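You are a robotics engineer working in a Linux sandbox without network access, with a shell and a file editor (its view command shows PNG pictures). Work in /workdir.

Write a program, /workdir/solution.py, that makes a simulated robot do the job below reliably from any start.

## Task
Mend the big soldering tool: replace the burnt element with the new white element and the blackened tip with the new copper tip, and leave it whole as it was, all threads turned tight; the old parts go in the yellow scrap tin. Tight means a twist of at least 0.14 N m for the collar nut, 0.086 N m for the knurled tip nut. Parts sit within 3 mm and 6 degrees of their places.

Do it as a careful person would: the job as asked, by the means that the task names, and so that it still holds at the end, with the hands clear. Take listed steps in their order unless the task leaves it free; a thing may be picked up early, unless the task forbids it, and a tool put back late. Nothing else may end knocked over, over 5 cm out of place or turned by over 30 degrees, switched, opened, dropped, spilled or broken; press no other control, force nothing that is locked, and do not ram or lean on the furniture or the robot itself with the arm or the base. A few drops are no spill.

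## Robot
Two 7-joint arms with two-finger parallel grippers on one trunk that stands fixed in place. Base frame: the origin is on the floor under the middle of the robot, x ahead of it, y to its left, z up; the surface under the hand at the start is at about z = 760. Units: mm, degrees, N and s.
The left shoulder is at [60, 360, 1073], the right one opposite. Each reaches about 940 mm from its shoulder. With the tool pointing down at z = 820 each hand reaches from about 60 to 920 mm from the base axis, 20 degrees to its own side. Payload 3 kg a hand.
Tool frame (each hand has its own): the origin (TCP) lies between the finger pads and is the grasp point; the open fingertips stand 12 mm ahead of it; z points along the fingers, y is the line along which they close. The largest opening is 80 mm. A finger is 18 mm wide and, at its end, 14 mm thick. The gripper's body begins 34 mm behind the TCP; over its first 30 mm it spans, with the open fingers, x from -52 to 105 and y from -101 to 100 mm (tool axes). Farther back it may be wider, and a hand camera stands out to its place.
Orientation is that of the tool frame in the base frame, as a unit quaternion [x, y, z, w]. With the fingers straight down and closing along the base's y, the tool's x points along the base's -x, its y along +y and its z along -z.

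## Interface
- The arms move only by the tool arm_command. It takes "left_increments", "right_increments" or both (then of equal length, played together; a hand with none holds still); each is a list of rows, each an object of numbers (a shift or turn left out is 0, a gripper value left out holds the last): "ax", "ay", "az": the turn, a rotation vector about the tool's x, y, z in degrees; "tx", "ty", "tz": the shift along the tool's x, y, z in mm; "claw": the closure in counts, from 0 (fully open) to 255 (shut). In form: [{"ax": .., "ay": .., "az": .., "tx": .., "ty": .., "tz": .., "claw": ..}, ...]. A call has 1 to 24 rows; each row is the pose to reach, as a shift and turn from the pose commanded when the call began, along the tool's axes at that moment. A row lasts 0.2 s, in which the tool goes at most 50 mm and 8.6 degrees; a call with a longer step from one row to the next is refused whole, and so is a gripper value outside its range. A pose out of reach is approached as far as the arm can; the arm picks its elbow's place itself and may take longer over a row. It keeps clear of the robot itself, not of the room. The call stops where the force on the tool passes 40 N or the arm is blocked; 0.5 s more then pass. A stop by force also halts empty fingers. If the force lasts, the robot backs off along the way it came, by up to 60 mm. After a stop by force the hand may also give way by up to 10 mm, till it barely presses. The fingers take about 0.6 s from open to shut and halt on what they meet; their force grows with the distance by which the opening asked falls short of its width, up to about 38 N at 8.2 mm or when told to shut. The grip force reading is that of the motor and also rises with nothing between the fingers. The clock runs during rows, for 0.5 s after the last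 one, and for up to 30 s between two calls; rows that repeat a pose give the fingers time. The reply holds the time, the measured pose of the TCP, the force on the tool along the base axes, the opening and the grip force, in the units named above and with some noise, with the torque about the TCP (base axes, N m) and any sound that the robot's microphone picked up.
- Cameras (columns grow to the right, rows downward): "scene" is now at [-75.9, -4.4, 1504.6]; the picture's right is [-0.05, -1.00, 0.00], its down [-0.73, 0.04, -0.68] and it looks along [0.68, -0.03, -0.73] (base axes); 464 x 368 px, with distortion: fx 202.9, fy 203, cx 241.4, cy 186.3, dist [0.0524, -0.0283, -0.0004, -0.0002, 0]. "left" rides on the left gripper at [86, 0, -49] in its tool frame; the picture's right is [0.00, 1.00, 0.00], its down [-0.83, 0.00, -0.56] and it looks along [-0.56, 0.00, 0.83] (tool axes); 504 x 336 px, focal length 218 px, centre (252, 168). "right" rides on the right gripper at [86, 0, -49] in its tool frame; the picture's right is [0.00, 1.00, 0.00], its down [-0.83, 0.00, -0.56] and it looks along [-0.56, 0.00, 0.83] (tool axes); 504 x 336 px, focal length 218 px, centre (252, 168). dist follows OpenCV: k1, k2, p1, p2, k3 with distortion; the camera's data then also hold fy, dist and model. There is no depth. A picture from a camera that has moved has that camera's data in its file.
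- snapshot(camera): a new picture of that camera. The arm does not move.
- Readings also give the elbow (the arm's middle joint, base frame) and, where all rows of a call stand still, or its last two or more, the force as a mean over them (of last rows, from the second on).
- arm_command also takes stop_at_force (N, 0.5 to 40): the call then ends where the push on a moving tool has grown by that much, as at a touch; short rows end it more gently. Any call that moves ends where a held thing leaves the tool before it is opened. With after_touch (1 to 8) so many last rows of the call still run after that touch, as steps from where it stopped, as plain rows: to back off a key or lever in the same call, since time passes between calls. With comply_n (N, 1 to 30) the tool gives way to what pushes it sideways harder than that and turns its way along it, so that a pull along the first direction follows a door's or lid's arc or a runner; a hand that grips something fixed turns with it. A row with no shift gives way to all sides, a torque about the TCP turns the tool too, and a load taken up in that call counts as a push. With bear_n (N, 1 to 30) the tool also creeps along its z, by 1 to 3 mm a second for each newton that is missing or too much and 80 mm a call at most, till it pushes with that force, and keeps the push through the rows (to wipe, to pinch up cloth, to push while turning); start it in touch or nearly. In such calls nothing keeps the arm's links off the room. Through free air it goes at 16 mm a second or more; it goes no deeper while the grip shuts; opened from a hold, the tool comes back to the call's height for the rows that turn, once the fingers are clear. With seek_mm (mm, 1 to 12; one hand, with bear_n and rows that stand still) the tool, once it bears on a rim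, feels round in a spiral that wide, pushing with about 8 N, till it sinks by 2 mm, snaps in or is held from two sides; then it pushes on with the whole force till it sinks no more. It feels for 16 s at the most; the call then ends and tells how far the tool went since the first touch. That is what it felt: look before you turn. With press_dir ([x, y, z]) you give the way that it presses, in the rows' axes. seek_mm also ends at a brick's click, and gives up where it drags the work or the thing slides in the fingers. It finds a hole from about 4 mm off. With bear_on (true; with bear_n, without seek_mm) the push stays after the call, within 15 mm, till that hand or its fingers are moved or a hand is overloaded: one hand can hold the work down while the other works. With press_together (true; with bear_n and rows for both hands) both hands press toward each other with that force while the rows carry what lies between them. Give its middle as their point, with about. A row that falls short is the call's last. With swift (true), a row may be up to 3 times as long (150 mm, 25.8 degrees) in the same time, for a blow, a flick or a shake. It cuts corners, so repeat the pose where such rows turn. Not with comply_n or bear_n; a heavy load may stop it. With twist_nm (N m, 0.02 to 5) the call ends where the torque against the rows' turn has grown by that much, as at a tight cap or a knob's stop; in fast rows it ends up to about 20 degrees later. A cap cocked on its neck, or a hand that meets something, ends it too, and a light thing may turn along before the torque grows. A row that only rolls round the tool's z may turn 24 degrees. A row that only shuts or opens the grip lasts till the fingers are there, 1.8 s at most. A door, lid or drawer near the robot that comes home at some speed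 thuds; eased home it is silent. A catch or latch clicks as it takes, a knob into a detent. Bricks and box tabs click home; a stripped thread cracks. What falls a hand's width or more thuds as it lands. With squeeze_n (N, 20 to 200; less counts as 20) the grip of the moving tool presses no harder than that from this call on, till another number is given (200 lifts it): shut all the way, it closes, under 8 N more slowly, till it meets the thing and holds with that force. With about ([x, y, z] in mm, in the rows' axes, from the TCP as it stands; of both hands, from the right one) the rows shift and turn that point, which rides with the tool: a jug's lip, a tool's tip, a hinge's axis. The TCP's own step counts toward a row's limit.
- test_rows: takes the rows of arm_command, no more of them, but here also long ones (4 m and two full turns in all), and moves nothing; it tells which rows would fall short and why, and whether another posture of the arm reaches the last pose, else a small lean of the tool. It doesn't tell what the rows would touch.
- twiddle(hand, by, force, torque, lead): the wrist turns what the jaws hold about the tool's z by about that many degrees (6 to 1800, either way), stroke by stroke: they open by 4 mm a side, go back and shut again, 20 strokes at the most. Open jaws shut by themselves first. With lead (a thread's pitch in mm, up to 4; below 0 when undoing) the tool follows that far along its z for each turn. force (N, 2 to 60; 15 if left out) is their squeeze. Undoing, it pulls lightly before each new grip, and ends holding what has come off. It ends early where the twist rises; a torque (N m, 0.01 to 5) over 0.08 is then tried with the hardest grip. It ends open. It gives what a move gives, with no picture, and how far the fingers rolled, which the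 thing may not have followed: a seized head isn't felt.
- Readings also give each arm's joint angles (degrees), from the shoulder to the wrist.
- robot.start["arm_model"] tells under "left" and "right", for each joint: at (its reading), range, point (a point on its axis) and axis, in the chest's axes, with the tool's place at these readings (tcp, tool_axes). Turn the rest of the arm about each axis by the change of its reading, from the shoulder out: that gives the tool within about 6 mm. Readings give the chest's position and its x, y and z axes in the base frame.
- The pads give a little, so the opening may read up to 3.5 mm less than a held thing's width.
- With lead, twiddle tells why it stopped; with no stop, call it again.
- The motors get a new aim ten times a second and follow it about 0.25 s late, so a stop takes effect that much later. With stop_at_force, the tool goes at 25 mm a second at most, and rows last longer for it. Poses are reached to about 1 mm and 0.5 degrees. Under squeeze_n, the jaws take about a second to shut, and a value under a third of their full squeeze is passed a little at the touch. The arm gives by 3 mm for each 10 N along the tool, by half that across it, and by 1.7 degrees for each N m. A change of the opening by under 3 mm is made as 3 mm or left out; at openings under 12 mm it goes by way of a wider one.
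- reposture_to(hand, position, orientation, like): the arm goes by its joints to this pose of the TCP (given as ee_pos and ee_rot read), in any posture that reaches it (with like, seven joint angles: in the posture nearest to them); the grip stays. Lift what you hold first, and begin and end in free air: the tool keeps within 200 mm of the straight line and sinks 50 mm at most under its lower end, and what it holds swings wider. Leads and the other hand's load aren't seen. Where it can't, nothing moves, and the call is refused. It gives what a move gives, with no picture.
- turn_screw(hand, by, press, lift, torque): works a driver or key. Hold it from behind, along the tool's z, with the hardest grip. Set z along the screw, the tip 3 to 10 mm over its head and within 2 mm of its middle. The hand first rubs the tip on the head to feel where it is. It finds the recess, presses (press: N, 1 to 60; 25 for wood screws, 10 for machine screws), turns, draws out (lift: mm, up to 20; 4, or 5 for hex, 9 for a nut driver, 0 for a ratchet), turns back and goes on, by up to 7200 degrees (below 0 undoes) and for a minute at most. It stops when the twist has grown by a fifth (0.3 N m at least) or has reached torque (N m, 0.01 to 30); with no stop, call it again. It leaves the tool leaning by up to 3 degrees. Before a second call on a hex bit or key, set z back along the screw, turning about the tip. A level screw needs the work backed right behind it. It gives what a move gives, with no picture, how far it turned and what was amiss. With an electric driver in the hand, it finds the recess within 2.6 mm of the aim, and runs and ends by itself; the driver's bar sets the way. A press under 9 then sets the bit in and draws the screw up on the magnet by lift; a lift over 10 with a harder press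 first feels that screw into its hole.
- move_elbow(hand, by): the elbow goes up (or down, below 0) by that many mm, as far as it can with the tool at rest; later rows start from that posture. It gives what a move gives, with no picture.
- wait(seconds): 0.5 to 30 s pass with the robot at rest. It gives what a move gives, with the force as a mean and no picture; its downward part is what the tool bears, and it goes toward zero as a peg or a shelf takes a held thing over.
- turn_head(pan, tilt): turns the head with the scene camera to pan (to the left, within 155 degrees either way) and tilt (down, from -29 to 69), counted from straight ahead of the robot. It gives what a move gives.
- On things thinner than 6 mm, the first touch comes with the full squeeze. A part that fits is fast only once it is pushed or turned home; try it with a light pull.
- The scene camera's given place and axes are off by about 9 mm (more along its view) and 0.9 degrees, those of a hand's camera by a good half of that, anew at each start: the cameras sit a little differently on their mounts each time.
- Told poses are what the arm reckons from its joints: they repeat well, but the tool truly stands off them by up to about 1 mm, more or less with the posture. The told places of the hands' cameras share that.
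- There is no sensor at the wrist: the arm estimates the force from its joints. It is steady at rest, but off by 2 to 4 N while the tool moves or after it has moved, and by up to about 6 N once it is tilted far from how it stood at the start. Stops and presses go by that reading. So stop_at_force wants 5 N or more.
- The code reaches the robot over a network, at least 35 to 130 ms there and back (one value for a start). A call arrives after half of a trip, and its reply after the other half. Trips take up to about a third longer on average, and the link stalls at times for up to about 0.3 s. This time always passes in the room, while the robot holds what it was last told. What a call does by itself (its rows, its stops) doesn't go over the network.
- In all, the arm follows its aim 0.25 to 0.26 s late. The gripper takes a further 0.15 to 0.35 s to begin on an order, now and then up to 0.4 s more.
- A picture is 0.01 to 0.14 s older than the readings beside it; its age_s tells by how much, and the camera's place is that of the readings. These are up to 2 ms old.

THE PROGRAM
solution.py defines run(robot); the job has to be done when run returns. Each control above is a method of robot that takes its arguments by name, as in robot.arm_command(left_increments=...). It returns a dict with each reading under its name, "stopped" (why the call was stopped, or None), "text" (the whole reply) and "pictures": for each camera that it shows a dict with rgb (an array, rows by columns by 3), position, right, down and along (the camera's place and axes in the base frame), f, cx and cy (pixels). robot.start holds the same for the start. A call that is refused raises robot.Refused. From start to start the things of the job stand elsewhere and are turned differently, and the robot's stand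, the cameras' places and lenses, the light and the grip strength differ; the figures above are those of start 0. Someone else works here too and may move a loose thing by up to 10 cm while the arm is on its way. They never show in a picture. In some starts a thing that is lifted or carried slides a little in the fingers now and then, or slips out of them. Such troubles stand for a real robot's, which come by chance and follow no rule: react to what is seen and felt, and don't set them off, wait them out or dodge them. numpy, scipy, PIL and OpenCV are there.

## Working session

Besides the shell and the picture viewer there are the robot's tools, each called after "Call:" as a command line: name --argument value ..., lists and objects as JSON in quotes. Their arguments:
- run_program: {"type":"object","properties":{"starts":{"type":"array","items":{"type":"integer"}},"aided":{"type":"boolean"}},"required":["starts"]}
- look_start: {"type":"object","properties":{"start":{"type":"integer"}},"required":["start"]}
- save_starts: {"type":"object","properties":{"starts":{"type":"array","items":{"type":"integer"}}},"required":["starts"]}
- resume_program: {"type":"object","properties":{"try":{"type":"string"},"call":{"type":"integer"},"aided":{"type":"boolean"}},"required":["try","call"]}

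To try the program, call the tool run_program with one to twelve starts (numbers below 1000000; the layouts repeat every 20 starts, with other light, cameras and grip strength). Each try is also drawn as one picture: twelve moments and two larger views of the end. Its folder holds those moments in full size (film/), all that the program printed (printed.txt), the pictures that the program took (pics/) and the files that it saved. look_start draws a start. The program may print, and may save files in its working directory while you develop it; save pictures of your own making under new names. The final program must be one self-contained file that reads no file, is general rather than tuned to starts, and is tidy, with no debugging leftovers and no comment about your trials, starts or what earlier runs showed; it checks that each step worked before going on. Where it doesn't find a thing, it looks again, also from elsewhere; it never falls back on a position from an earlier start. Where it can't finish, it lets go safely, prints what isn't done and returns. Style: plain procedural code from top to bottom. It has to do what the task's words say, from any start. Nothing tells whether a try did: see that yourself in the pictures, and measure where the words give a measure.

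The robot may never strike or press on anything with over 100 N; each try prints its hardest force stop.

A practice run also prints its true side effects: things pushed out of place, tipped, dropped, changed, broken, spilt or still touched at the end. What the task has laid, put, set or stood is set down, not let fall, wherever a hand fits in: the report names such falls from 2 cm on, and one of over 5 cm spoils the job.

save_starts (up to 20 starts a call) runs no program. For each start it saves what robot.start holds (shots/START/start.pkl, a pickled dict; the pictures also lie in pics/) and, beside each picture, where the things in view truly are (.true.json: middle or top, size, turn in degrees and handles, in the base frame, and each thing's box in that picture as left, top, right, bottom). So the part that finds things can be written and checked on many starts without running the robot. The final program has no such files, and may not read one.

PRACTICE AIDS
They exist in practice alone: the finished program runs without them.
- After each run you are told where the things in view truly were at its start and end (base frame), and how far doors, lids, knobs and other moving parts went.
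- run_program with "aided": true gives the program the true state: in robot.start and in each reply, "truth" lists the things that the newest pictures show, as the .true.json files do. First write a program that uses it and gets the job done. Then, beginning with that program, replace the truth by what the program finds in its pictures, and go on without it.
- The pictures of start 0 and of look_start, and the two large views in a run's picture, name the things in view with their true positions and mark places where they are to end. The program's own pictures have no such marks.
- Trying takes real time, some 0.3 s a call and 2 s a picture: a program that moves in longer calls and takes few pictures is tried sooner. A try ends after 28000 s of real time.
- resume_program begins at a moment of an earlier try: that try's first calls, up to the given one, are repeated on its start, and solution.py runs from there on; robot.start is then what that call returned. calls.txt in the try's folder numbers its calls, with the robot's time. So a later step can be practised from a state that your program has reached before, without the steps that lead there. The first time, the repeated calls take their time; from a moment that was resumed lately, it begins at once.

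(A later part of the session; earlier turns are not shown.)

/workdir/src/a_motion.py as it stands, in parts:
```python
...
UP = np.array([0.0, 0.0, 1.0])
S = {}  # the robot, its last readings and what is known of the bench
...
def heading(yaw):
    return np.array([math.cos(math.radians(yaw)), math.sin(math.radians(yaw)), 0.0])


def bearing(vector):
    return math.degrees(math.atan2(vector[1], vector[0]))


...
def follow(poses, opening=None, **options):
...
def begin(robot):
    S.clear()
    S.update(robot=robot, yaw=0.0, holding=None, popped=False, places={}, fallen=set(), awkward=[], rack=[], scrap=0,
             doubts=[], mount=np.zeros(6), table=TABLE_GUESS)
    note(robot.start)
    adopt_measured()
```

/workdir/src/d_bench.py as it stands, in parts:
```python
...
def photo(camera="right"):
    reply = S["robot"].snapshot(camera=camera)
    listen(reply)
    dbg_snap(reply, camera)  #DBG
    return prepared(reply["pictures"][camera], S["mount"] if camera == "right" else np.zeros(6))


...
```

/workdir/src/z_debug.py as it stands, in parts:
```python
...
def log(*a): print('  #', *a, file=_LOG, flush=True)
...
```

```bash
cd /workdir; grep -nE "STEP|TEST|FORCED|SEARCH|INSPECT|PINCH|STOOD|MAKE ROOM|HIGH|CLOSE|HOLD|BUILT|CAUGHT|STUCK|DROPPED|MISSED|GIVEUP|HELD|SPACER" runs/055_start262/log.txt | awk '/lift off barrel/{p=1} p' | cut -c1-220 | head -40; cat src/z_debug.py
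```

```text
365:  # STEP lift off barrel, shield and collar
378:  # HELD barrel grip [-0.2 -0.  56.6] true-est [-0.7 -0.2 -0.2] tilt 0
387:  # SPACER 0.02
392:  # SPACER 0.02
396:  # SPACER 0.01
400:  # SPACER 0.02
404:  # SPACER 0.02
412:  # HOLD barrel 0.6 0.34
413:  # HELD barrel look [-0.2 -0.  56.6] true-est [-0.1 -0.3 -0. ] tilt 0
432:  # HELD barrel down 0.2 [-0.2 -0.  56.6] true-est [ 0.1  0.2 -0. ] tilt 0
435:  # STEP take off the spacer
442:  # MISSED spacer None 12.9
455:  # MISSED spacer None 12.9
468:  # SEARCH spacer [479.4  37.8 759.3] 0.18
480:  # SEARCH spacer [479.5  38.9 759.6] 0.17
493:  # INSPECT spacer [ 465.3 -246.3] h89 up -0.18 -0.05 [ 477.6 -230.6  773.3] -173/-0; 
509:  # INSPECT spacer [ 391.3 -242.3] h89 up -0.07 -0.06 [ 395.9 -217.7  773.5] -52/-0; true(old) [-134. -232.    0.] yaw 34 tilt 0
520:  # SEARCH spacer [479.6  37.2 759.4] 0.16
536:  # INSPECT spacer [ 387.3 -260.3] h89 up -0.20 -0.15 [ 398.  -231.3  774.5] -101/-0; true(old) [-134. -232.    0.] yaw 34 tilt 0
548:  # INSPECT spacer [ 407.3 -234.3] h89 up -0.12 0.00 [ 409.9 -226.9  772.9] 131/-0; true(old) [-134. -232.    0.] yaw 34 tilt 0
560:  # INSPECT spacer [ 381.3 -212.3] h88 up -0.06 0.03 [ 382. -224.  773.] 45/-0; true(old) [-134. -232.    0.] yaw 34 tilt 0
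577:  # GIVEUP the spacer is not to be found on the bench

np.set_printoptions(precision=1, suppress=True, linewidth=250)
import sys as _sys, time as _time, pickle as _pickle
_LOG = open('log.txt', 'w'); _D = {'n': 0}; _T = {}; _PK = open('views.pk', 'wb')
_NM = {'tip nut':'knurled tip nut','sleeve':'tip sleeve','old tip':'blackened tip','barrel':'steel barrel','spacer':'ceramic spacer','old element':'burnt element','new element':'white element','new tip':'copper tip','collar':'collar nut','head':'steel barrel'}
def log(*a): print('  #', *a, file=_LOG, flush=True)
def _out(*a): print(*a, file=_LOG, flush=True)
def dbg_truth(r):
    t = r.get('truth', []); t = t['things'] if isinstance(t, dict) else t; o = []
    for x in t:
        n = x['name']
        if 'size' in x and 'centre' in x and 'dispenser' not in n:
            _T[n] = dict(x, n=_D['n'])
            s = '%s:%d,%d,%d-%d/%d/%d' % (n.split()[-1] if 'element' not in n and n[-3:] not in ('tip','nut') else n.split()[0], *x['centre'][:2], *x['foot_top_z'], x['yaw'], x['tilt'])
            if _D.get(n) != s: o.append(s)
            _D[n] = s
    if o: _out('      T', ' '.join(o))
def dbg_true(name, foot):
    x = _T.get(_NM[name])
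    if not x: return ''
    return 'true%s %s yaw %d tilt %d' % ('' if x['n'] == _D['n'] else '(old)', np.r_[x['centre'][:2], x['foot_top_z'][0]] - foot, x['yaw'], x['tilt'])
def dbg_held(tag):
    x = _T.get(_NM[S['holding']])
    if not x: return log('HELD', S['holding'], tag, S['held foot'])
    log('HELD', S['holding'], tag, S['held foot'], 'true-est' + ('' if x['n'] == _D['n'] else '(old)'), S['rot'].T @ (np.r_[x['centre'][:2], x['foot_top_z'][0]] - held_foot()), 'tilt', x['tilt'])
def _who():
    fr = _sys._getframe(2); names = []
    while fr and len(names) < 3:
        if fr.f_code.co_name not in ('send', 'follow', 'move', 'go', '<listcomp>', '<lambda>', 'photo'): names.append(fr.f_code.co_name)
        if fr.f_code.co_name == 'run': break
        fr = fr.f_back
    return '<'.join(names)
def dbg_move(rows, options):
    r = S['reply']; _D['n'] += 1
    f = lambda v: ','.join('%g' % round(x, 2) for x in v)
    _out(_D['n'], _who(), 'p', f(S['pos']), 'y%.0f t%.0f' % (S['yaw'], S['tilt']), 'e', f(np.round(S['pos'] - S['aim'], 1)), 'er', f(np.round(Rotation.from_matrix(S['rot'] @ S['aim_rot'].T).as_rotvec(degrees=True), 1)),
        'F', f(r['right_ft_force']), 'M', f(r['right_moment']), 'w', S['width'], 'g', r['right_finger_force'], 'J', f(np.round(r['right_joint angles'])), *['%s=%s' % kv for kv in options.items()])
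    for l in r['text'].split('\n'):
        if not l.startswith(('t:', 'left_', 'right_', 'chest', 'head', 'pictures', 'left joints', 'right joints', 'truth', 'stops so far')): _out('     |', l[:110])
    dbg_truth(r)
def dbg_snap(reply, cam):
    _D['n'] += 1; who = _who(); _out(_D['n'], 'snap', cam, who); dbg_truth(reply)
    p = dict(reply['pictures'][cam]); p['png'] = cv2.imencode('.png', p.pop('rgb'))[1]
    _pickle.dump(dict(p, n=_D['n'], cam=cam, who=who, S={k: v for k, v in S.items() if k not in ('robot', 'reply', 'bare bench')}, truth=dict(_T)), _PK); _PK.flush()
def dbg_end():
    pass
def dbg_begin():
    pass
```

```bash
cd /workdir; sed -n 365,445p runs/055_start262/log.txt | cut -c1-200
```

```text
  # STEP lift off barrel, shield and collar
247 rest<straighten_arm<take p 379.8,-63.2,1161.4 y190 t0 e 0.5,0,1.4 er 0.1,0.2,0.1 F -0.3,1.6,-2.9 M -0.26,-0.1,-0.04 w 58.4 g 0.0 J 71,-25,-24,128,-10,75,-139
248 rest<straighten_arm<take p 434.1,-338.2,1207.8 y44 t0 e 0.4,-0.5,1.6 er 0.1,0,-0.3 F -1.1,0.1,-0.2 M -0.09,0.02,0.11 w 58.4 g 0.2 J 27,-35,-17,130,-10,84,-30
249 rest<straighten_arm<take p 449.7,-420.1,1221.1 y0 t0 e -0.3,-0.1,1.1 er 0.1,0.1,-0.1 F -1.6,1.5,-1.6 M -0.23,0.03,0.12 w 58.4 g 0.1 J 14,-31,-17,126,-9,84,-0
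250 straighten_arm<take<transfer p 449.6,-419.2,1221.3 y0 t0 e -0.4,0.8,1.3 er 0,0,0.1 F 2,0.5,-0.3 M -0.21,0.26,0.11 w 58.4 g 0.0 J -2,-30,-5,126,-2,84,-6 reposture=1
251 over_tool<take<transfer p 450.5,-51.1,1222.2 y0 t0 e 1.2,-0.8,0.9 er -0.2,-0,0 F -0.2,-1.1,-0.5 M -0.04,-0.13,0 w 29.4 g 0.0 J 10,-13,25,109,5,83,34
252 over_tool<take<transfer p 450.6,-51.3,1221.9 y35 t0 e 1.3,-1,0.6 er 0.1,0.1,-0.1 F -0.6,-0.9,-1.9 M -0.02,-0.11,0.05 w 29.4 g 0.0 J 14,-12,22,109,5,82,-0
253 settle<take<transfer p 450.4,-50.5,955.1 y35 t0 e 1.1,-0.2,0.3 er 0.1,0.1,-0.2 F 0,0.6,-0.7 M 0,0.07,0.09 w 29.4 g 0.1 J 14,1,24,136,-1,43,4
254 settle<take<transfer p 449.1,-50.6,955.4 y35 t0 e -0.2,-0.3,0.6 er 0.1,0.1,-0.2 F 0.7,0.3,-1.1 M 0.03,0.13,0.15 w 29.4 g 0.0 J 14,1,24,136,-0,43,4
255 settle<take<transfer p 449.5,-49.9,954.6 y35 t0 e 0.2,0.4,-0.2 er -0,-0.3,0.2 F 0.4,0.5,-1.8 M -0.1,0.08,0.07 w 29.4 g 0.0 J 14,1,24,136,-1,43,4
256 settle<take<transfer p 449.2,-50.8,954.5 y35 t0 e -0.1,-0.5,-0.3 er 0.1,-0.2,0.2 F 1,0.4,-2.7 M -0.08,0.16,0.08 w 29.4 g 0.1 J 14,1,24,136,-1,42,4
257 take<transfer<transfer p 449.3,-50.3,932.6 y35 t0 e 0,0,-0.2 er 0.1,-0.2,0.2 F -0.2,1.5,-0.6 M -0.2,0.04,0.14 w 29.4 g 0.1 J 15,4,24,137,-3,39,6 stop_at_force=8
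258 jaws<take<transfer p 449.4,-50.4,932.4 y35 t0 e 0.1,-0.1,-0.4 er 0,0.3,0.2 F 0.2,1.6,-1.3 M -0.3,0.15,0.07 w 13.0 g 23.3 J 14,4,24,137,-2,40,5
  # HELD barrel grip [-0.2 -0.  56.6] true-est [-0.7 -0.2 -0.2] tilt 0
259 take<transfer<transfer p 449.4,-50.6,938.1 y35 t0 e 0.1,-0.3,-0.7 er 0,0.3,0.2 F 0.1,1.1,-2 M -0.24,-0.06,0.03 w 13.0 g 23.3 J 14,3,24,137,-2,41,5 stop_at_force=12
      T barrel:450,-50,882-944/-72/0 shield:449,-51,884-916/-64/0
260 take<transfer<transfer p 449.1,-50.7,970.4 y35 t0 e -0.2,-0.4,-0.4 er 0,0.3,0.2 F -1,0.3,-2.1 M -0.08,-0.04,-0.04 w 13.0 g 23.2 J 14,-1,24,135,1,45,3 stop_at_force=12
      T barrel:449,-51,914-976/-72/0 shield:449,-51,916-948/-64/0 collar:449,-50,889-920/174/0
261 leave_spacer<take<transfer p 449.1,-50.3,970.4 y35 t0 e -0.2,0,-0.4 er 0,0.3,0.2 F 0.5,-0.2,-1.2 M -0.08,0.14,-0.07 w 13.0 g 23.0 J 14,-1,24,135,1,45,3
      T barrel:449,-50,914-976/-72/0 shield:449,-50,916-948/-64/0 collar:449,-50,889-921/174/0
262 snap right leave_spacer<take<transfer
      T collar:449,-50,889-920/174/0 burnt:450,-50,850-916/-90/0
  # SPACER 0.02
263 leave_spacer<take<transfer p 449.1,-50.5,970.5 y35 t0 e -0.2,-0.2,-0.3 er 0,0.3,0.2 F 0.3,-0.7,-1.5 M 0.05,-0.08,-0.04 w 13.0 g 22.7 J 14,-1,24,135,1,45,3
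      T shield:449,-51,916-948/-64/0 collar:449,-50,889-921/174/0
264 snap right leave_spacer<take<transfer
      T collar:450,-50,889-921/174/0
  # SPACER 0.02
265 leave_spacer<take<transfer p 449.1,-50.4,970.8 y35 t0 e -0.2,-0.1,0 er 0,0.3,0.2 F -2.2,0.5,-2.1 M -0.04,-0.22,-0.04 w 13.0 g 23.0 J 14,-1,24,135,1,46,3
      T collar:449,-50,889-921/174/0
266 snap right leave_spacer<take<transfer
  # SPACER 0.01
267 leave_spacer<take<transfer p 449.1,-50.7,970.4 y35 t0 e -0.2,-0.4,-0.4 er 0,0.3,0.2 F 0.4,0,-0.9 M -0.02,0.12,0.06 w 13.0 g 23.3 J 15,-1,24,135,1,45,3
      T barrel:449,-51,914-976/-72/0 collar:450,-50,889-920/174/0
268 snap right leave_spacer<take<transfer
  # SPACER 0.02
269 leave_spacer<take<transfer p 449,-50.6,970.5 y35 t0 e -0.3,-0.3,-0.3 er 0,0.3,0.2 F -0.7,1,-3.5 M -0.26,0.03,-0.01 w 13.0 g 23.0 J 15,-1,24,135,1,45,3
      T collar:449,-50,889-921/174/0
270 snap right leave_spacer<take<transfer
  # SPACER 0.02
271 take<transfer<transfer p 449.1,-50.8,1034.4 y35 t0 e -0.2,-0.5,-0.4 er 0,0.4,0.2 F -0.5,-0.2,-2.3 M -0.11,-0.04,0.01 w 13.0 g 23.0 J 15,-7,23,131,3,55,1
      T barrel:449,-51,978-1040/-72/0 shield:449,-51,980-1012/-64/0 collar:449,-50,953-984/174/0
272 park<transfer<transfer p 397.9,-210,1034.9 y35 t0 e -0.4,-0,0.1 er 0.1,0.4,0.1 F -0.6,0.3,-1.8 M -0.06,0.02,-0.05 w 13.0 g 23.4 J 10,-30,13,153,8,57,-17
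      T barrel:398,-210,978-1040/-72/0 shield:398,-210,980-1012/-64/0 collar:398,-211,953-985/174/0
273 look<check_hold<park p 397.9,-209.9,1034.6 y35 t0 e -0.4,0.1,-0.2 er 0,0.3,0.2 F -0.8,0.2,-1.5 M -0.09,0.01,0.06 w 13.0 g 23.2 J 10,-30,13,153,8,57,-17
     | heard: thud, thud, thud
274 snap right look<check_hold<park
  # HOLD barrel 0.6 0.34
  # HELD barrel look [-0.2 -0.  56.6] true-est [-0.1 -0.3 -0. ] tilt 0
275 lower<park<transfer p 397.9,-209.9,1034.6 y35 t0 e -0.3,0.2,-0.2 er 0,0.3,0.2 F -0.7,0.1,-1.7 M -0.09,0.02,0.05 w 13.0 g 23.0 J 10,-30,13,153,8,57,-17
276 lower<park<transfer p 397.8,-209.9,873.9 y35 t0 e -0.4,0.2,-0.5 er 0.1,0.1,0.2 F -0.8,-0.8,-2.1 M -0.08,-0.02,0.08 w 13.0 g 22.8 J 8,-6,16,162,5,25,-14
      T barrel:398,-210,817-879/-72/0 shield:397,-210,819-851/-65/0 collar:398,-211,792-824/174/0
277 settle<lower<park p 397.5,-210,863.2 y35 t0 e -0.7,0.1,0.8 er -0,-0.3,-0.3 F -0.1,0.5,-1.2 M -0.07,0.07,0.15 w 13.0 g 22.4 J 8,-4,17,162,3,22,-12
      T barrel:398,-210,806-869/-73/0 shield:397,-210,808-841/-65/0 collar:398,-211,781-813/173/0
278 settle<lower<park p 398.6,-210.2,861.5 y35 t0 e 0.4,-0.1,-0.9 er 0,0.3,0.2 F 0.3,-0.2,-0.9 M -0.03,0.1,0.17 w 13.0 g 22.7 J 8,-4,17,162,3,22,-13
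      T barrel:399,-210,805-867/-72/0 shield:398,-210,807-839/-65/0 collar:398,-211,780-812/174/0
279 settle<lower<park p 398.6,-210.2,862.6 y35 t0 e 0.4,-0.1,0.2 er -0,-0.3,0.2 F 1.2,0.7,-1.9 M -0.16,0.1,0.06 w 13.0 g 23.0 J 8,-4,17,162,3,22,-13
      T barrel:399,-210,806-868/-72/0 shield:398,-210,808-840/-65/0 collar:399,-211,781-813/174/0
280 settle<lower<park p 397.8,-210.2,863 y35 t0 e -0.4,-0.1,0.6 er 0.1,0.1,-0.2 F 0.7,0.5,-1.6 M -0.14,0.05,0.17 w 13.0 g 23.0 J 8,-4,17,162,3,22,-13
      T barrel:398,-210,806-869/-72/0 shield:397,-210,808-841/-65/0 collar:398,-211,781-813/173/0
281 lower<park<transfer p 398.3,-210,838.5 y35 t0 e 0.1,0.1,0.7 er 0.1,0.1,-0.2 F -0.9,-0.5,-1.9 M -0.1,-0.09,0.21 w 13.0 g 23.0 J 7,1,16,162,-1,18,-10 stop_at_force=6
      T barrel:398,-210,782-844/-73/0 shield:398,-210,784-816/-65/0 collar:398,-211,760-791/173/0
282 lower<park<transfer p 398.1,-210.4,819.7 y35 t0 e -0.1,-0.3,0.3 er 0.1,0.1,-0.2 F -0.3,0.1,-0.2 M -0.04,0.07,0.04 w 13.0 g 22.9 J 8,5,15,161,-5,14,-7 stop_at_force=6
      T barrel:398,-210,763-825/-73/0 shield:398,-211,765-797/-66/0
283 lower<park<transfer p 398.2,-210.3,816.6 y35 t0 e 0,-0.2,0 er 0.1,0.1,-0.2 F -0.6,0.4,-0.6 M -0.12,-0.01,0.22 w 12.8 g 22.9 J 8,6,14,161,-6,13,-6 stop_at_force=5
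     | stopped in row 7 (right hand): the force on the tool changed by as much as was asked; the commanded pose now l
      T barrel:398,-210,760-822/-79/0 shield:398,-211,762-794/-74/0
  # HELD barrel down 0.2 [-0.2 -0.  56.6] true-est [ 0.1  0.2 -0. ] tilt 0
284 jaws<release<park p 398.2,-210.3,816.6 y35 t0 e 0,-0.2,0 er 0.1,0.1,-0.2 F -0.3,0.2,-0.5 M -0.11,-0.01,0.22 w 28.7 g 0.2 J 8,6,14,161,-6,13,-6
285 rise<park<transfer p 398.2,-210.2,1034.2 y35 t0 e 0,-0.1,-0.6 er 0.1,0,-0.2 F -0.4,1,-2.4 M -0.21,0.02,0.05 w 28.7 g 0.1 J 10,-30,14,153,8,56,-17
  # STEP take off the spacer
286 over_tool<take<transfer p 449.8,-50.2,1035.1 y35 t0 e 0.5,0.1,0.3 er -0.2,0.2,-0.2 F 0.2,1.1,-0.3 M -0.16,-0.03,0.06 w 43.7 g 0.1 J 12,-7,26,131,3,55,1
287 over_tool<take<transfer p 450,-50.7,1034.8 y35 t0 e 0.7,-0.4,0 er 0.1,0.1,-0.2 F 0,1.1,-0.6 M -0.18,0.03,-0.01 w 43.7 g 0.1 J 12,-7,25,131,4,55,1
288 settle<take<transfer p 449.1,-50.4,901.5 y35 t-36 e -0.2,-0.1,0.2 er -0.2,0.2,0 F 1.4,-1.2,-1.7 M 0.06,0.23,0.05 w 43.7 g 0.0 J 16,28,24,107,-7,84,10
289 take<transfer<transfer p 449,-50.5,878.5 y35 t-36 e -0.3,-0.2,-0.8 er -0.2,0.1,0 F 0.3,-0.3,-1.8 M -0.01,0.2,0.21 w 43.7 g 0.0 J 17,30,23,108,-8,81,10 stop_at_force=8
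290 jaws<take<transfer p 449.7,-50,878.8 y35 t-36 e 0.4,0.3,-0.5 er -0.2,0.1,0 F 0.1,1.4,-2.3 M -0.08,0.16,0.09 w 12.9 g 22.8 J 17,30,23,107,-8,81,10
     | heard: snap
  # MISSED spacer None 12.9
291 jaws<take<transfer p 449.8,-51,878.6 y35 t-36 e 0.5,-0.7,-0.7 er -0.2,0.1,0 F 0.7,-0.5,-1.1 M 0,0.18,0.15 w 42.9 g 0.1 J 17,30,23,108,-8,81,10
292 rise<take<transfer p 449.9,-50.4,889.4 y35 t-36 e 0.6,-0.1,-0.4 er -0.2,0.1,0 F 1.6,-1.1,-1.9 M -0.06,0.25,-0.08 w 42.9 g 0.1 J 16,29,24,107,-8,82,10
293 rise<take<transfer p 450,-51.5,1034.7 y35 t0 e 0.7,-1.2,-0.1 er 0.1,0.4,-0.2 F 0,0.6,-2.7 M -0.18,0.07,-0.04 w 42.9 g 0.1 J 12,-7,26,131,4,55,1
```

```bash
cd /workdir; grep -nE "STEP|TEST|FORCED|SEARCH|INSPECT|PINCH|STOOD|MAKE ROOM|HIGH|CLOSE|HOLD|BUILT|STUCK|DROPPED|MISSED|GIVEUP|NUT|COLLAR|down|N stop|passed" runs/055_start293/log.txt | awk -F: '$1>1790' | cut -c1-200 | head -50
```

```text
1875:  # HOLD tip nut -2.3 0.29
1893:  # HELD tip nut down -0.5 [ 0.6 -0.  17.7] true-est [ 0.2 -0.4 -2.3] tilt 0
1899:  # HIGH tip nut [0.1 1.8 0. ] 0.48 870.1650950401784 79.73113395909047 -10.268866040909522
1903:  # CLOSE tip nut [ 449.3 -206.5  759.1] [0.  1.2 0.9] 0.53 true [-0.3 -1.5  0.9] yaw 27 tilt 0
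1919:  # HOLD tip nut -2.6 0.25
1940:  # HELD tip nut down 12.8 [ 0.3  0.  17.2] true-est [-0.5  0.4 -2. ] tilt 0
2133:  # HOLD tip nut -2.9 0.22
2152:  # HELD tip nut down -0.5 [ 0.3  0.  17.2] true-est [-0.2  0.3 -2.3] tilt 1
2159:  # HIGH tip nut [0.4 1.8 0.3] 0.48 870.1650950401784 79.73113395909047 -10.268866040909522
2163:  # CLOSE tip nut [ 449.  -206.1  759.4] [0.3 1.1 1.2] 0.53 true [-0.  -0.9  0.6] yaw 26 tilt 0
2183:  # HOLD tip nut -2.7 0.24
2201:  # HELD tip nut down 25.5 [-0.  0. 17.] true-est [-0.5 -0.3 -2.3] tilt 1
2399:  # HOLD tip nut -2.9 0.20
2416:  # HELD tip nut down 3.3 [-0.  0. 17.] true-est [-0.2 -0.  -2.5] tilt 1
2423:  # HIGH tip nut [1.2 4.5 0. ] 0.43 870.1650950401784 79.73113395909047 -10.268866040909522
2427:  # CLOSE tip nut [ 449.9 -205.7  762.2] [1.1 1.2 4. ] 0.40 true [-0.9 -1.3  1.8] yaw 26 tilt 0
2445:  # HOLD tip nut -1.9 0.27
2461:  # HELD tip nut down -0.1 [-0.1 -0.  17.4] true-est [ 0.1 -0.4 -1.9] tilt 1
2467:  # BUILT tip nut 0 0.29 true [-1.  -0.3  1.8] yaw 26 tilt 0
2468:  # STEP tighten the tip nut
2618:  # NUT -0.6 0.27 true [ 0.  -0.3 -0.2] yaw -169 tilt 0
2619:  # STEP tighten the collar nut
2625:  # COLLAR 97.2 0.34 0.19 true [ 0.  -1.3  7.8] yaw -45 tilt 0
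2698:  # HOLD head 0.0 0.22
2714:  # HELD head down 0.3 [-0.5  0.  71.7] true-est [-0.5 -0.1 -1.5] tilt 0
2738:  # HIGH head [-0.3  0.2  0. ] 0.34 903.1650950401784 79.73113395909047 -10.268866040909522
2742:  # CLOSE head [ 416.3 -145.6  757.8] [-0.2  1.3 -0.4] 0.33 true [ 0.7 -1.4  2.2] yaw 6 tilt 0
2762:  # HOLD head -2.9 0.20
2781:  # HELD head down 0.5 [ 0.4 -0.  71.8] true-est [-0.5 -0.6 -1.3] tilt 1
2787:  # BUILT head 0 0.22 true [ 0.  -0.3  1.8] yaw 7 tilt 0
2793:  # COLLAR 98.0 0.36 0.20 true [ 0.  -1.3  8.8] yaw -132 tilt 0
2868:  # HOLD head -1.3 0.24
2882:  # HELD head down 0.1 [-0.3 -0.  72.2] true-est [ 0.3 -0.9 -1.7] tilt 1
2903:  # HIGH head [-0.3 -0.4 -0.3] 0.36 903.1650950401784 79.73113395909047 -10.268866040909522
2907:  # CLOSE head [ 416.2 -145.8  757.5] [-0.2  0.3 -0.7] 0.34 true [-0.2 -1.2  2.5] yaw 7 tilt 0
2927:  # HOLD head -2.5 0.26
2949:  # HELD head down 0.3 [-0.5 -0.  71.8] true-est [ 0.1 -0.5 -1.5] tilt 1
2955:  # BUILT head 0 0.22 true [ 0.  -0.3  1.8] yaw 1 tilt 0
2961:  # COLLAR 97.9 0.36 0.20 true [ 0.  -1.3  8.8] yaw -110 tilt 0
3001:     | stopped in row 4 (right hand): the force on the tool passed its limit at 40 N (the readings are from after the
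3039:  # HOLD head -1.3 0.24
3059:  # HELD head down 0.2 [ 0.2 -0.  71.8] true-est [-0.5 -0.9 -1.6] tilt 2
3079:  # HIGH head [-0.4 -0.9  0.2] 0.34 903.1650950401784 79.73113395909047 -10.268866040909522
3083:  # CLOSE head [ 416.5 -147.9  757.9] [-0.1  0.1 -0.3] 0.34 true [-0.5 -1.1  2.1] yaw 2 tilt 0
3104:  # HOLD head -1.8 0.24
3123:  # HELD head down 0.3 [ 0.4 -0.  72.1] true-est [ 0.7 -0.2 -1.5] tilt 1
3129:  # BUILT head 0 0.30 true [ 0.  -1.3  1.8] yaw 4 tilt 0
3135:  # COLLAR 98.2 0.35 0.20 true [ 0.  -1.3  8.8] yaw -97 tilt 0
3250:  # COLLAR 93.5 0.38 0.17 true [ 0.  -1.3  1.8] yaw 80 tilt 0
3255:  # STEP take the hand clear
```

```bash
cd /workdir; for f in runs/*/log.txt; do n=$(grep -c "# SPACER" $f); if [ $n -gt 0 ]; then echo "$(dirname $f | sed 's/runs\///') $(grep '# SPACER' $f | awk '{printf "%s ", $3}')"; fi; done | awk '{low=0; for(i=2;i<=NF;i++) if ($i<0.1) low++; tot++; if (low>0) print} END{print tot, "runs"}'; cat src/b_vision.py | sed -n 1,220p
```

```text
040_start89 0.03 0.03 0.27 0.26 
051_start220 0.01 0.01 0.28 
051_start231 0.01 0.01 0.01 0.01 0.02 
055_start262 0.02 0.02 0.01 0.02 0.02 
84 runs


# ---------------------------------------------------------------- seeing

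TIN_SIZE = (120.0, 75.0, 22.0)
# Outlines as (radius, height): from the foot, over the top, to the rim of the bore.
SHAPES = {
    "tip nut": [(7.2, 0), (10.2, 0), (10.2, 13.5), (9.8, 14), (9.8, 17), (6.1, 17)],
    "sleeve": [(4.3, 0), (6.8, 0), (6.8, 1.2), (5.6, 1.2), (5.6, 18), (4.3, 18)],
    "tip": [(4, 0), (4, 16), (6.8, 16), (6.8, 18), (4.1, 18), (4.1, 38), (0.5, 58)],
    "barrel": [(20, 0), (20, 31), (12.3, 32), (12.3, 34), (6.8, 34), (6.8, 62), (5, 62)],
    "head": [(20, 0), (20, 31), (12.3, 32), (12.3, 34), (6.8, 34), (6.8, 52), (10.2, 52), (10.2, 65.5), (9.8, 69),
             (5.6, 69), (5.6, 82), (4.1, 82), (4.1, 84), (0.5, 104)],
    "spacer": [(7.3, 0), (14, 0), (14, 16), (4.5, 16)],
    "element": [(7, 0), (7, 20), (4.2, 20), (4.2, 66)],
    "tool": [(20, 0), (20, 31), (12.3, 32), (12.3, 59), (6.8, 59), (6.8, 77), (10.2, 77), (10.2, 90.5), (9.8, 94),
             (5.6, 94), (5.6, 107), (4.1, 107), (4.1, 109), (0.5, 129)],
}
HANGING_COLLAR = [(20, -25), (20, 6), (12.3, 7)]
LYING_COLLAR = [(16, 0), (20, 0), (20, 31), (12.3, 32)]
FREE_ENDS = {"barrel": [(6.8, 53), (6.8, 62), (4.5, 62)], "head": SHAPES["head"][5:]}
COLLAR_ON_TOOL = [(20, 0), (20, 31), (12.3, 32)]
NUT_ON_TOOL = [(10.2, 0), (10.2, 13.5), (9.8, 14), (9.8, 17), (5.8, 17)]


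def placed(view, mount):
    """The camera's place and axes, corrected for how it sits on its mount."""
    told = Rotation.from_matrix([view["right"], view["down"], view["along"]]).as_matrix()
    twist = Rotation.from_rotvec(mount[3:], degrees=True).as_matrix()
    return np.array(view["position"]) + mount[:3] @ told, twist @ told


def prepared(picture, mount):
    view = dict(picture)
    view["eye"], view["axes"] = placed(view, mount)
    shade = cv2.GaussianBlur(np.log(view["rgb"].astype(np.float32) + 40), (0, 0), 0.7)
    view["slope"] = [np.gradient(shade, axis=axis) for axis in (1, 0)]
    return view


def project(view, points):
    local = (points - view["eye"]) @ view["axes"].T
    flat = local[..., :2] / np.maximum(local[..., 2:], 1.0)
    if "dist" in view:
        square = np.minimum((flat ** 2).sum(-1, keepdims=True), 3.0)
        flat = flat * (1 + view["dist"][0] * square + view["dist"][1] * square ** 2)
    return (flat * view["f"] + [view["cx"] - 0.5, view["cy"] - 0.5]).astype(np.float32)


def sample(image, pixels, outside=0.0):
    return cv2.remap(image, pixels, None, cv2.INTER_LINEAR, borderValue=(outside,) * 4)


def outline(shape, foot, axis, eye):
    """Points and tangents of the edges that a turned part shows to an eye."""
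    shape = np.array(shape, float)
    rise = (eye - foot) @ axis
    front = eye - foot - rise * axis
    reach = np.linalg.norm(front)
    frame = np.array([front / reach, np.cross(axis, front / reach), axis])
    points, tangents = [], []
    for radius, height in shape[shape[:, 0] > 2]:
        angle = np.linspace(0, 2 * np.pi, int(16 + 2 * radius), endpoint=False)
        points.append(np.c_[radius * np.cos(angle), radius * np.sin(angle), np.full(len(angle), height)])
        tangents.append(np.c_[-np.sin(angle), np.cos(angle), 0 * angle])
    for (r0, h0), (r1, h1) in zip(shape, shape[1:]):
        if h1 - h0 > 3:
            slant = (r1 - r0) / (h1 - h0)
            cosine = np.clip((r0 + slant * (rise - h0)) / reach, -1, 1)
            for sine in np.array([1, -1]) * math.sqrt(1 - cosine ** 2):
                way = np.array([slant * cosine, slant * sine, 1.0])
                steps = np.arange(0.7, h1 - h0, 1.4)[:, None]
                points.append([r0 * cosine, r0 * sine, h0] + steps * way)
                tangents.append(way + 0 * steps)
    points, tangents = np.vstack(points), np.vstack(tangents)
    sight = [reach, 0, rise] - points
    sight /= np.linalg.norm(sight, axis=1)[:, None]
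    ray = points[:, None] + np.arange(0.7, 110, 0.7)[:, None] * sight[:, None]
    girth = np.interp(ray[..., 2], shape[:, 1] + 1e-6 * np.arange(len(shape)), shape[:, 0], left=0, right=0)
    seen = ~(np.hypot(ray[..., 0], ray[..., 1]) < girth - 0.25).any(1)
    return foot + points[seen] @ frame, tangents[seen] @ frame


def edge_match(view, edges, shifts):
    """For each shift of the edges, how well the picture shows them: 0 not at all, 1 throughout."""
    points, tangents = edges
    along = project(view, points + tangents) - project(view, points)
    along /= np.linalg.norm(along, axis=1)[:, None] + 1e-9
    pixels = project(view, points + shifts[:, None])
    dx, dy = (sample(slope, pixels) for slope in view["slope"])
    across = np.linalg.norm(dx * along[:, 1:] - dy * along[:, :1], axis=2)
    lengthwise = np.linalg.norm(dx * along[:, :1] + dy * along[:, 1:], axis=2)
    return ((across - lengthwise) / (across + lengthwise + 0.1)).mean(1)


def bore_match(views, shape, foot, axis=UP):
    """How clearly the ends of a ring show its dark bore: 0 or less not at all, 1 throughout."""
    ring = np.array([heading(turn)[:2] for turn in range(0, 360, 10)]) @ np.linalg.svd(axis[None])[2][1:]
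    matches = []
    for view in views:
        shade = np.log(view["rgb"].astype(np.float32).mean(2) + 40)
        for (radius, height), way in ((shape[0], -axis), (shape[-1], axis)):
            middle = foot + height * axis
            if (view["eye"] - middle) @ way > 0.25 * np.linalg.norm(view["eye"] - middle):
                inner, outer = (sample(shade, project(view, middle + (radius + side) * ring[None]))
                                for side in (-0.9, 0.9))
                matches.append(np.tanh(4 * (outer - inner)).mean())
    return float(np.mean(matches or 0))


def grid(reach, step):
    steps = np.arange(-round(reach / step), round(reach / step) + 1) * step
    return np.array([(x, y, 0.0) for x in steps for y in steps])


def locate(views, shape, foot, reach=6.0, height_slack=1.0, axis=UP, avoid=()):
    """The foot of a part within reach of a guess, and how well it matches."""
    cells = grid(reach - 15, 30.0) if reach > 20 else np.zeros((1, 3))
    shifts = grid(16.5, 1.5) if reach > 20 else grid(reach, 0.8)
    found = []
    for cell in foot + cells:
        match = np.mean([edge_match(view, outline(shape, cell, axis, view["eye"]), shifts) for view in views], 0)
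        for place in avoid:
            match[np.linalg.norm((cell + shifts - place)[:, :2], axis=1) < 12] = -1
        found.append((match.max(), cell + shifts[match.argmax()]))
    results = []
    for _, start in sorted(found, key=lambda entry: -entry[0])[:3]:
        edges = [outline(shape, start, axis, view["eye"]) for view in views]
        shift = np.zeros(3)
        for step in (1.0, 0.7, 0.5, 0.3, 0.2, 0.1):
            trials = shift + step * (np.indices((5, 5, 5)).reshape(3, -1).T - 2)
            match = np.mean([edge_match(view, edge, trials) for view, edge in zip(views, edges)], 0)
            best = (match - 0.004 * (trials[:, 2] / height_slack) ** 2).argmax()
            shift = trials[best]
        results.append((start + shift, float(match[best])))
    return max(results, key=lambda result: result[1])


def dipping(yaw, dip):
    return math.cos(math.radians(dip)) * heading(yaw) - math.sin(math.radians(dip)) * UP


def resting(shape, middle, yaw, dip):
    """Foot and axis of a part that rests on the bench at middle, its top towards yaw and dipping by that angle."""
    axis = dipping(yaw, dip)
    height = max(radius * math.hypot(*axis[:2]) - along * axis[2] for radius, along in shape)
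    return level(middle - axis * shape[-1][1] / 2, middle[2] + height), axis


def height_of(views, shape, foot, reach=6.0):
    """The height of the foot of a part that stands on a known axis, and how well it matches."""
    shifts = np.arange(-reach, reach, 0.1)[:, None] * UP
    match = np.mean([edge_match(view, outline(shape, foot, UP, view["eye"]), shifts) for view in views], 0)
    return foot[2] + shifts[match.argmax(), 2], float(match.max())


def feature_tracks(views):
    """Rows of (track, view, column, row) for the spots that several pictures share."""
    spots = []
    for view in views:
        grey = cv2.cvtColor(view["rgb"], cv2.COLOR_RGB2GRAY)
        above_fingers = np.zeros_like(grey)
        above_fingers[:int(0.7 * len(grey))] = 255
        finder = cv2.SIFT_create(1200, contrastThreshold=0.02, enable_precise_upscale=True)
        keys, looks = finder.detectAndCompute(grey, above_fingers)
        pixels = np.array([key.pt for key in keys])
        spots.append((pixels, np.sqrt(looks / looks.sum(1, keepdims=True)), *sight_lines(view, pixels, np.zeros(6))))
    tracks, owner = [], {}
    for i, j in zip(*np.triu_indices(len(views), 1)):
        (_, looks_i, eye_i, rays_i), (_, looks_j, eye_j, rays_j) = spots[i], spots[j]
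        normal = np.cross(eye_j - eye_i, rays_i)
        off_plane = np.abs(normal @ rays_j.T) / (np.linalg.norm(normal, axis=1)[:, None] + 1e-9)
        likeness = looks_i @ looks_j.T * (off_plane < 0.08)
        partner = likeness.argmax(1)
        second, first = np.sqrt(np.maximum(2 - 2 * np.partition(likeness, -2, axis=1)[:, -2:], 0)).T
        mutual = likeness.argmax(0)[partner] == np.arange(len(partner))
        for a in np.flatnonzero(mutual & (first < 0.75 * second) & (first < 0.4)):
            track = owner.get((i, a)) or owner.get((j, partner[a]))
            if track is None:
                track = {}
                tracks.append(track)
            track.setdefault(i, a)
            track.setdefault(j, partner[a])
            owner[i, a] = owner[j, partner[a]] = track
    return np.array([(n, i, *spots[i][0][a]) for n, track in enumerate(tracks) for i, a in track.items()])


def sight_lines(view, pixels, mount):
    eye, axes = placed(view, mount)
    rays = np.c_[(pixels + 0.5 - [view["cx"], view["cy"]]) / view["f"], np.ones(len(pixels))] @ axes
    return eye, rays / np.linalg.norm(rays, axis=1)[:, None]


def triangulate(views, tracks, mount):
    """Each row's point in the room, its distance from the eye and its error in pixels."""
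    number = tracks[:, 0].astype(int)
    eyes, rays = np.zeros((2, len(tracks), 3))
    for i, view in enumerate(views):
        rows = tracks[:, 1] == i
        eyes[rows], rays[rows] = sight_lines(view, tracks[rows, 2:], mount)
    across = np.eye(3) - rays[:, :, None] * rays[:, None, :]
    matrix, target = np.zeros((number.max() + 1, 3, 3)) + 1e-9 * np.eye(3), np.zeros((number.max() + 1, 3, 1))
    np.add.at(matrix, number, across)
    np.add.at(target, number, across @ eyes[:, :, None])
    points = np.linalg.solve(matrix, target)[number, :, 0]
    distance = np.linalg.norm(points - eyes, axis=1)
    return points, distance, ((points - eyes) / distance[:, None] - rays) * views[0]["f"]


def calibrate(views):
    """The hand camera's offset on its mount (mm, degrees) and the points that it was found from."""
    tracks, mount = feature_tracks(views), np.zeros(6)
    usual = np.array([5, 5, 8, 0.5, 0.5, 0.5])
    for gate in (8.0, 2.5, 1.2):
        _, distance, error = triangulate(views, tracks, mount)
        wrong = (np.linalg.norm(error, axis=1) > gate) | (distance < 110) | (distance > 900)
        good = tracks[~np.isin(tracks[:, 0], tracks[wrong, 0])]
        mount = optimize.least_squares(lambda m: np.r_[triangulate(views, good, m)[2].ravel(), 0.3 * m / usual],
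                                       mount, loss="soft_l1", f_scale=gate / 5, x_scale=usual).x
    return mount, np.unique(triangulate(views, good, mount)[0], axis=0)
```

```bash
cd /workdir; for r in 051_start231 051_start220 040_start89; do echo == $r; n=$(grep -n "# SPACER" runs/$r/log.txt | head -1 | cut -d: -f1); sed -n "$((n-12)),$((n+42))p" runs/$r/log.txt | grep -E "#|heard|spacer:|take<|park<" | cut -c1-130 | head -24; done; grep -n "" runs/055_start262/calls.txt | sed -n 258,275p | cut -c1-160
```

```text
== 051_start231
245 settle<take<transfer p 527.6,-177.6,957.7 y-10 t0 e -0.8,-0.7,0.7 er 0,0,-0.2 F -0.2,0.6,0.3 M -0.23,-0.15,-0.05 w 29.3 g 0.1 
246 settle<take<transfer p 528,-176.6,957.7 y-10 t0 e -0.4,0.3,0.7 er -0.1,0,0.4 F 0.6,0.3,0.6 M -0.18,0.19,0.03 w 29.3 g 0.0 J 6,
247 take<transfer<transfer p 528.5,-177,935.3 y-10 t0 e 0.1,-0.1,0.3 er -0.1,0,0.4 F -0.2,1,1.8 M -0.26,-0.23,0.16 w 29.3 g 0.1 J 
248 jaws<take<transfer p 528.4,-176.9,935.4 y-10 t0 e 0,0,0.4 er 0,0,0.4 F -0.3,1.2,1.9 M -0.24,-0.22,0.19 w 12.5 g 29.0 J 6,4,15,
  # HELD barrel grip [ 0.   0.  58.4] true-est [-1.6  0.2  0. ] tilt 0
249 take<transfer<transfer p 528.5,-176.9,940.7 y-10 t0 e 0.1,0,-0.3 er -0.1,0,0.4 F -0.5,0.5,-0.4 M -0.26,-0.13,-0.05 w 12.5 g 28
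250 take<transfer<transfer p 528,-176.9,972.3 y-10 t0 e -0.4,0,-0.7 er -0.1,0,0.4 F 1.3,0.3,-1.4 M -0.19,0.19,-0.13 w 12.5 g 28.6 
251 leave_spacer<take<transfer p 528.4,-176.6,972.7 y-10 t0 e 0,0.3,-0.3 er -0.1,0,0.4 F 1.1,0,-1.4 M -0.16,-0.08,0.09 w 12.5 g 28
252 snap right leave_spacer<take<transfer
  # SPACER 0.01
253 leave_spacer<take<transfer p 528.6,-176.6,973.2 y-10 t0 e 0.2,0.3,0.2 er -0.1,0,0.4 F 0.4,0.4,-1.4 M -0.31,0.04,-0.03 w 12.5 g
254 snap right leave_spacer<take<transfer
  # SPACER 0.01
255 leave_spacer<take<transfer p 528.5,-176.4,973 y-10 t0 e 0.1,0.5,-0 er -0.1,0,0.4 F -0.2,1,-1 M -0.28,-0.19,-0.04 w 12.5 g 28.9
256 snap right leave_spacer<take<transfer
  # SPACER 0.01
257 leave_spacer<take<transfer p 528.8,-176.6,973.1 y-10 t0 e 0.4,0.3,0.1 er -0.1,0,0.4 F -0.2,1.4,-1.8 M -0.36,-0.24,-0.12 w 12.5
258 snap right leave_spacer<take<transfer
  # SPACER 0.01
259 leave_spacer<take<transfer p 528.5,-176.7,972.9 y-10 t0 e 0.1,0.2,-0.1 er -0.1,0,0.4 F 0.3,0.3,-1.2 M -0.16,0.06,0.12 w 12.5 g
260 snap right leave_spacer<take<transfer
  # SPACER 0.02
261 take<transfer<transfer p 528.5,-177.1,1035.8 y-10 t0 e 0.1,-0.2,-0.2 er 0,0,0.4 F 0.1,0.4,-2 M -0.26,-0.09,0.16 w 12.5 g 29.4 
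262 park<transfer<transfer p 380.4,-254.3,1035.7 y-10 t0 e 0.7,-0.1,-0.3 er 0,0,0.4 F 0.5,1,0.5 M -0.06,-0.02,0 w 12.5 g 28.3 J 8,
== 051_start220
238 settle<take<transfer p 566.3,-141.9,955.2 y-10 t0 e 0.1,0.1,-0.3 er -0.4,0.3,-0.2 F 0.2,0,-0.9 M -0.02,0.16,0.02 w 29.3 g 0.0 
239 take<transfer<transfer p 565.8,-141.8,933.2 y-10 t0 e -0.4,0.2,-0.3 er -0.4,0.3,-0.2 F 0.3,2.2,0.2 M -0.2,0.06,0.07 w 29.3 g 0
240 jaws<take<transfer p 565.7,-142.3,933.5 y-10 t0 e -0.5,-0.3,-0 er -0.4,0.3,-0.2 F 0.3,3.3,0 M -0.4,0.07,0.04 w 12.7 g 25.2 J 4
  # HELD barrel grip [-0.6  0.  58. ] true-est [ 0.2  0.8 -0.5] tilt 1
241 take<transfer<transfer p 565.6,-142.4,939.2 y-10 t0 e -0.6,-0.4,-0.3 er -0.4,0.3,-0.2 F -0.3,-0.3,-2.3 M -0.06,0.01,-0.05 w 12
242 take<transfer<transfer p 566.3,-142.1,971.5 y-10 t0 e 0.1,-0.1,-0 er -0.4,0.3,-0.2 F -0.4,1.5,-2.8 M -0.22,-0.11,-0.07 w 12.7 
243 leave_spacer<take<transfer p 566.6,-142.1,971.6 y-10 t0 e 0.4,-0.1,0.1 er -0.4,0.3,-0.2 F 0.1,0.9,-2.4 M -0.14,0.04,0.07 w 12.
244 snap right leave_spacer<take<transfer
  # SPACER 0.01
245 leave_spacer<take<transfer p 566.5,-141.9,971.4 y-10 t0 e 0.3,0.1,-0.1 er -0.4,0.3,-0.2 F 0.9,1.4,-3.4 M -0.18,0.22,-0.05 w 12
246 snap right leave_spacer<take<transfer
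  # SPACER 0.01
247 leave_spacer<take<transfer p 566.4,-142.2,971.6 y-10 t0 e 0.2,-0.2,0.1 er -0.4,0.3,-0.2 F 0.8,0.5,-2.9 M -0.1,0.27,-0.06 w 12.
248 snap right leave_spacer<take<transfer
      T spacer:565,-142,860-876/-127/0
  # SPACER 0.28
249 take<transfer<transfer p 566.9,-141.7,1034.3 y-10 t0 e 0.7,0.3,-0.2 er -0.4,0.3,-0.2 F 1,0.4,-2.2 M -0.07,0.2,0.03 w 12.7 g 24
250 park<transfer<transfer p 417.7,-219.2,1035 y-10 t0 e -0.1,0.8,0.5 er -0.4,0.3,-0.2 F 1.2,3.5,-1 M -0.46,0.25,0 w 12.7 g 24.6 J
  # HOLD barrel -0.9 0.33
  # HELD barrel look [-0.6  0.  58. ] true-est [ 0.2  1.  -0.1] tilt 1
253 lower<park<transfer p 417.7,-219.5,1034.9 y-10 t0 e 0.5,0.4,0.4 er -0.4,0.3,-0.2 F 1.2,4,-0.3 M -0.49,0.28,-0.01 w 12.7 g 25.1
254 lower<park<transfer p 416.4,-220.6,870.2 y-10 t0 e -0.8,-0.7,0.7 er -0.3,0.1,-0.2 F -0.7,1.8,-0.6 M -0.31,-0.04,0.15 w 12.7 g 
256 lower<park<transfer p 417.8,-219.1,833.1 y-10 t0 e 0.6,0.8,0.3 er 0,0.2,0.3 F 1.4,1.9,-2 M -0.16,0.21,-0.06 w 12.7 g 24.9 J 42
257 lower<park<transfer p 417.1,-219.5,820.6 y-10 t0 e -0.1,0.4,0.1 er 0,0.2,0.3 F -0.9,2.1,-1.3 M -0.31,-0.06,-0.06 w 12.7 g 25.1
== 040_start89
255 take<transfer<run p 495.3,-70.6,932.3 y-11 t0 e -0.4,0.6,-0.6 er 0.2,-0,0.3 F 0.8,0.1,-0.5 M -0.09,0.12,0.25 w 29.1 g 0.1 J 10
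256 jaws<take<transfer p 495.3,-70.6,932.2 y-11 t0 e -0.4,0.6,-0.7 er 0.2,-0,0.3 F 1,0.1,-0.6 M -0.07,0.12,0.25 w 12.8 g 31.8 J 10
  # HELD barrel grip [-0.5 -0.  57.3] true-est [ 0.9  0.3 -1.1] tilt 0
257 take<transfer<run p 494.8,-70.6,938.2 y-11 t0 e -0.9,0.6,-0.7 er 0.2,-0,0.4 F -0.1,0.8,-1.6 M 0.02,0.04,0.06 w 12.8 g 32.0 J 1
258 take<transfer<run p 495.7,-71.1,970.6 y-11 t0 e 0,0.1,-0.3 er 0.2,-0,0.4 F -0.3,0.1,-1.9 M -0.12,0.17,0.03 w 12.8 g 32.3 J 10,
259 leave_spacer<take<transfer p 495.5,-70.9,971.1 y-11 t0 e -0.2,0.3,0.2 er 0.2,-0,0.4 F -0.2,0,-1.9 M -0.14,0.03,-0.12 w 12.8 g 
260 snap right leave_spacer<take<transfer
  # SPACER 0.03
261 leave_spacer<take<transfer p 495.4,-71,970.6 y-11 t0 e -0.3,0.2,-0.3 er 0.2,-0,0.4 F 0.1,0.4,-0.8 M -0.21,0.12,-0.1 w 12.8 g 3
262 snap right leave_spacer<take<transfer
  # SPACER 0.03
263 leave_spacer<take<transfer p 495.3,-70.9,970.3 y-11 t0 e -0.4,0.3,-0.6 er 0.2,-0,0.4 F 0.5,-0.5,-2.5 M -0.12,0.31,-0.01 w 12.8
264 snap right leave_spacer<take<transfer
      T spacer:495,-71,860-876/-120/0
  # SPACER 0.27
265 take<transfer<run p 495.2,-70.8,1034 y-11 t0 e -0.5,0.4,0.1 er 0.1,-0,0.4 F 0.6,-0.4,-2.7 M -0.01,0.14,0.09 w 12.8 g 32.0 J 10
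266 park<transfer<run p 427.4,-201.5,1033.7 y-11 t0 e 0.2,-0.2,-0.2 er 0,0.1,0.4 F -0.4,0.4,-0.4 M -0.19,0.11,-0.18 w 12.8 g 31.7 
  # HOLD barrel -0.4 0.38
  # HELD barrel look [-0.5 -0.  57.3] true-est [-0.   0.4 -0.9] tilt 0
269 lower<park<transfer p 427.5,-201.3,1033.4 y-11 t0 e 0.8,-0.1,-0.5 er 0,0.1,0.4 F -0.5,0.4,-0.6 M -0.18,0.1,-0.18 w 12.8 g 32.3
270 lower<park<transfer p 426.9,-200.8,868.3 y-11 t0 e 0.2,0.4,0.1 er 0.1,0.1,0.4 F -0.3,0.2,-0.2 M -0.21,0.04,-0.17 w 12.8 g 31.8
273 lower<park<transfer p 426.7,-200.6,831.9 y-11 t0 e 0,0.6,0.4 er -0.3,0.1,0.3 F -0.2,0,-0.2 M -0.13,-0.04,0.12 w 12.8 g 32.4 J 
274 lower<park<transfer p 426.9,-200.5,819.2 y-11 t0 e 0.2,0.7,0 er -0.3,0.1,0.3 F 0.3,-0.5,0.2 M -0.04,0.19,0.01 w 12.8 g 31.7 J 
275 lower<park<transfer p 427.3,-201.1,816.4 y-11 t0 e 0.6,0.1,0 er -0.3,0.1,0.3 F 0.3,-0.9,0 M 0,0.2,-0.04 w 12.8 g 32.1 J 7,9,14
258:258 425.3 s arm_command
259:259 427.0 s arm_command
260:260 428.2 s arm_command
261:261 430.0 s arm_command
262:262 432.2 s arm_command
263:263 434.4 s arm_command
264:264 434.5 s snapshot
265:265 436.7 s arm_command
266:266 436.8 s snapshot
267:267 439.0 s arm_command
268:268 439.1 s snapshot
269:269 441.3 s arm_command
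270:270 441.4 s snapshot
271:271 443.7 s arm_command
272:272 443.8 s snapshot
273:273 445.0 s arm_command
274:274 446.6 s arm_command
275:275 447.9 s arm_command
```

```bash
cd /workdir; cat dev/exp7.py; cat dev/exp.sh; cat dev/build.sh; ls runs/055_start262 runs/055_start262/pics | head -30
```

```text
def run(robot):
    begin(robot)
    dbg_truth(robot.start); log('AT', S['pos'], S['yaw'], S['width'], S['force'])
    photo()
    for k in range(1):
        poses = line(S['aim']); follow(poses * 2); photo()
    release(); photo()
    follow(line(S['aim']) * 3); photo()
    for dz in (5, 10, 20, 25):
        move(S['aim'] + dz * UP); photo()
#!/bin/bash
cd /workdir; cat src/[a-y]_*.py src/z_debug.py $1 > solution.py; python3 -m py_compile solution.py && rm -rf __pycache__
#!/bin/bash
cd /workdir
if [ "$1" = final ]; then cat src/[a-y]_*.py | grep -v '#DBG' > solution.py; else cat src/[a-y]_*.py src/z_debug.py > solution.py; fi
python3 -m py_compile solution.py && rm -rf __pycache__ && wc -l solution.py
runs/055_start262:
calls.txt
film
film.png
log.txt
pics
printed.txt
solution.py
views.pk

runs/055_start262/pics:
000_left.json
000_left.png
000_right.json
000_right.png
000_scene.json
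000_scene.png
002_scene.json
002_scene.png
005_right.json
005_right.png
007_right.json
007_right.png
010_right.json
010_right.png
012_right.json
012_right.png
014_right.json
014_right.png
017_right.json
```

```bash
cd /workdir; cat > dev/exp8.py <<'EOF'

def run(robot):
    begin(robot)
    S['yaw'] = bearing(S['rot'][:, 1]) - 90
    def seen(tag):
        photo(); x = _T.get('ceramic spacer')
        log('SEEN', tag, x and x['n'] == _D['n'] and x['foot_top_z'], S['force'])
    seen('begin')
    p = S['aim'].copy(); y = S['yaw']
    for r in (1.5, 3.0):
        follow([(p + r * heading(k), y, 0) for k in range(0, 720, 90)] + [(p, y, 0)] * 3); seen('circle %s' % r)
    follow([(p, y + t, 0) for t in (8, 0, -8, 0, 8, 0, -8, 0, 0, 0)]); seen('twist')
    follow([(p - d * UP, y, 0) for d in (22, 22, -10, -10, 22, 22, -10, -10, 0, 0)]); seen('long')
    follow([(p - d * UP, y, t) for d, t in ((0, 3), (0, -3), (0, 3), (0, -3), (0, 0), (0, 0))]); seen('rock')
    for k in range(3):
        follow([(p - d * UP, y, 0) for d in (14, 0, 14, 0, 14, 0, 0, 0)]); seen('plain')
EOF
dev/exp.sh dev/exp8.py
```

```text
(no output)
```

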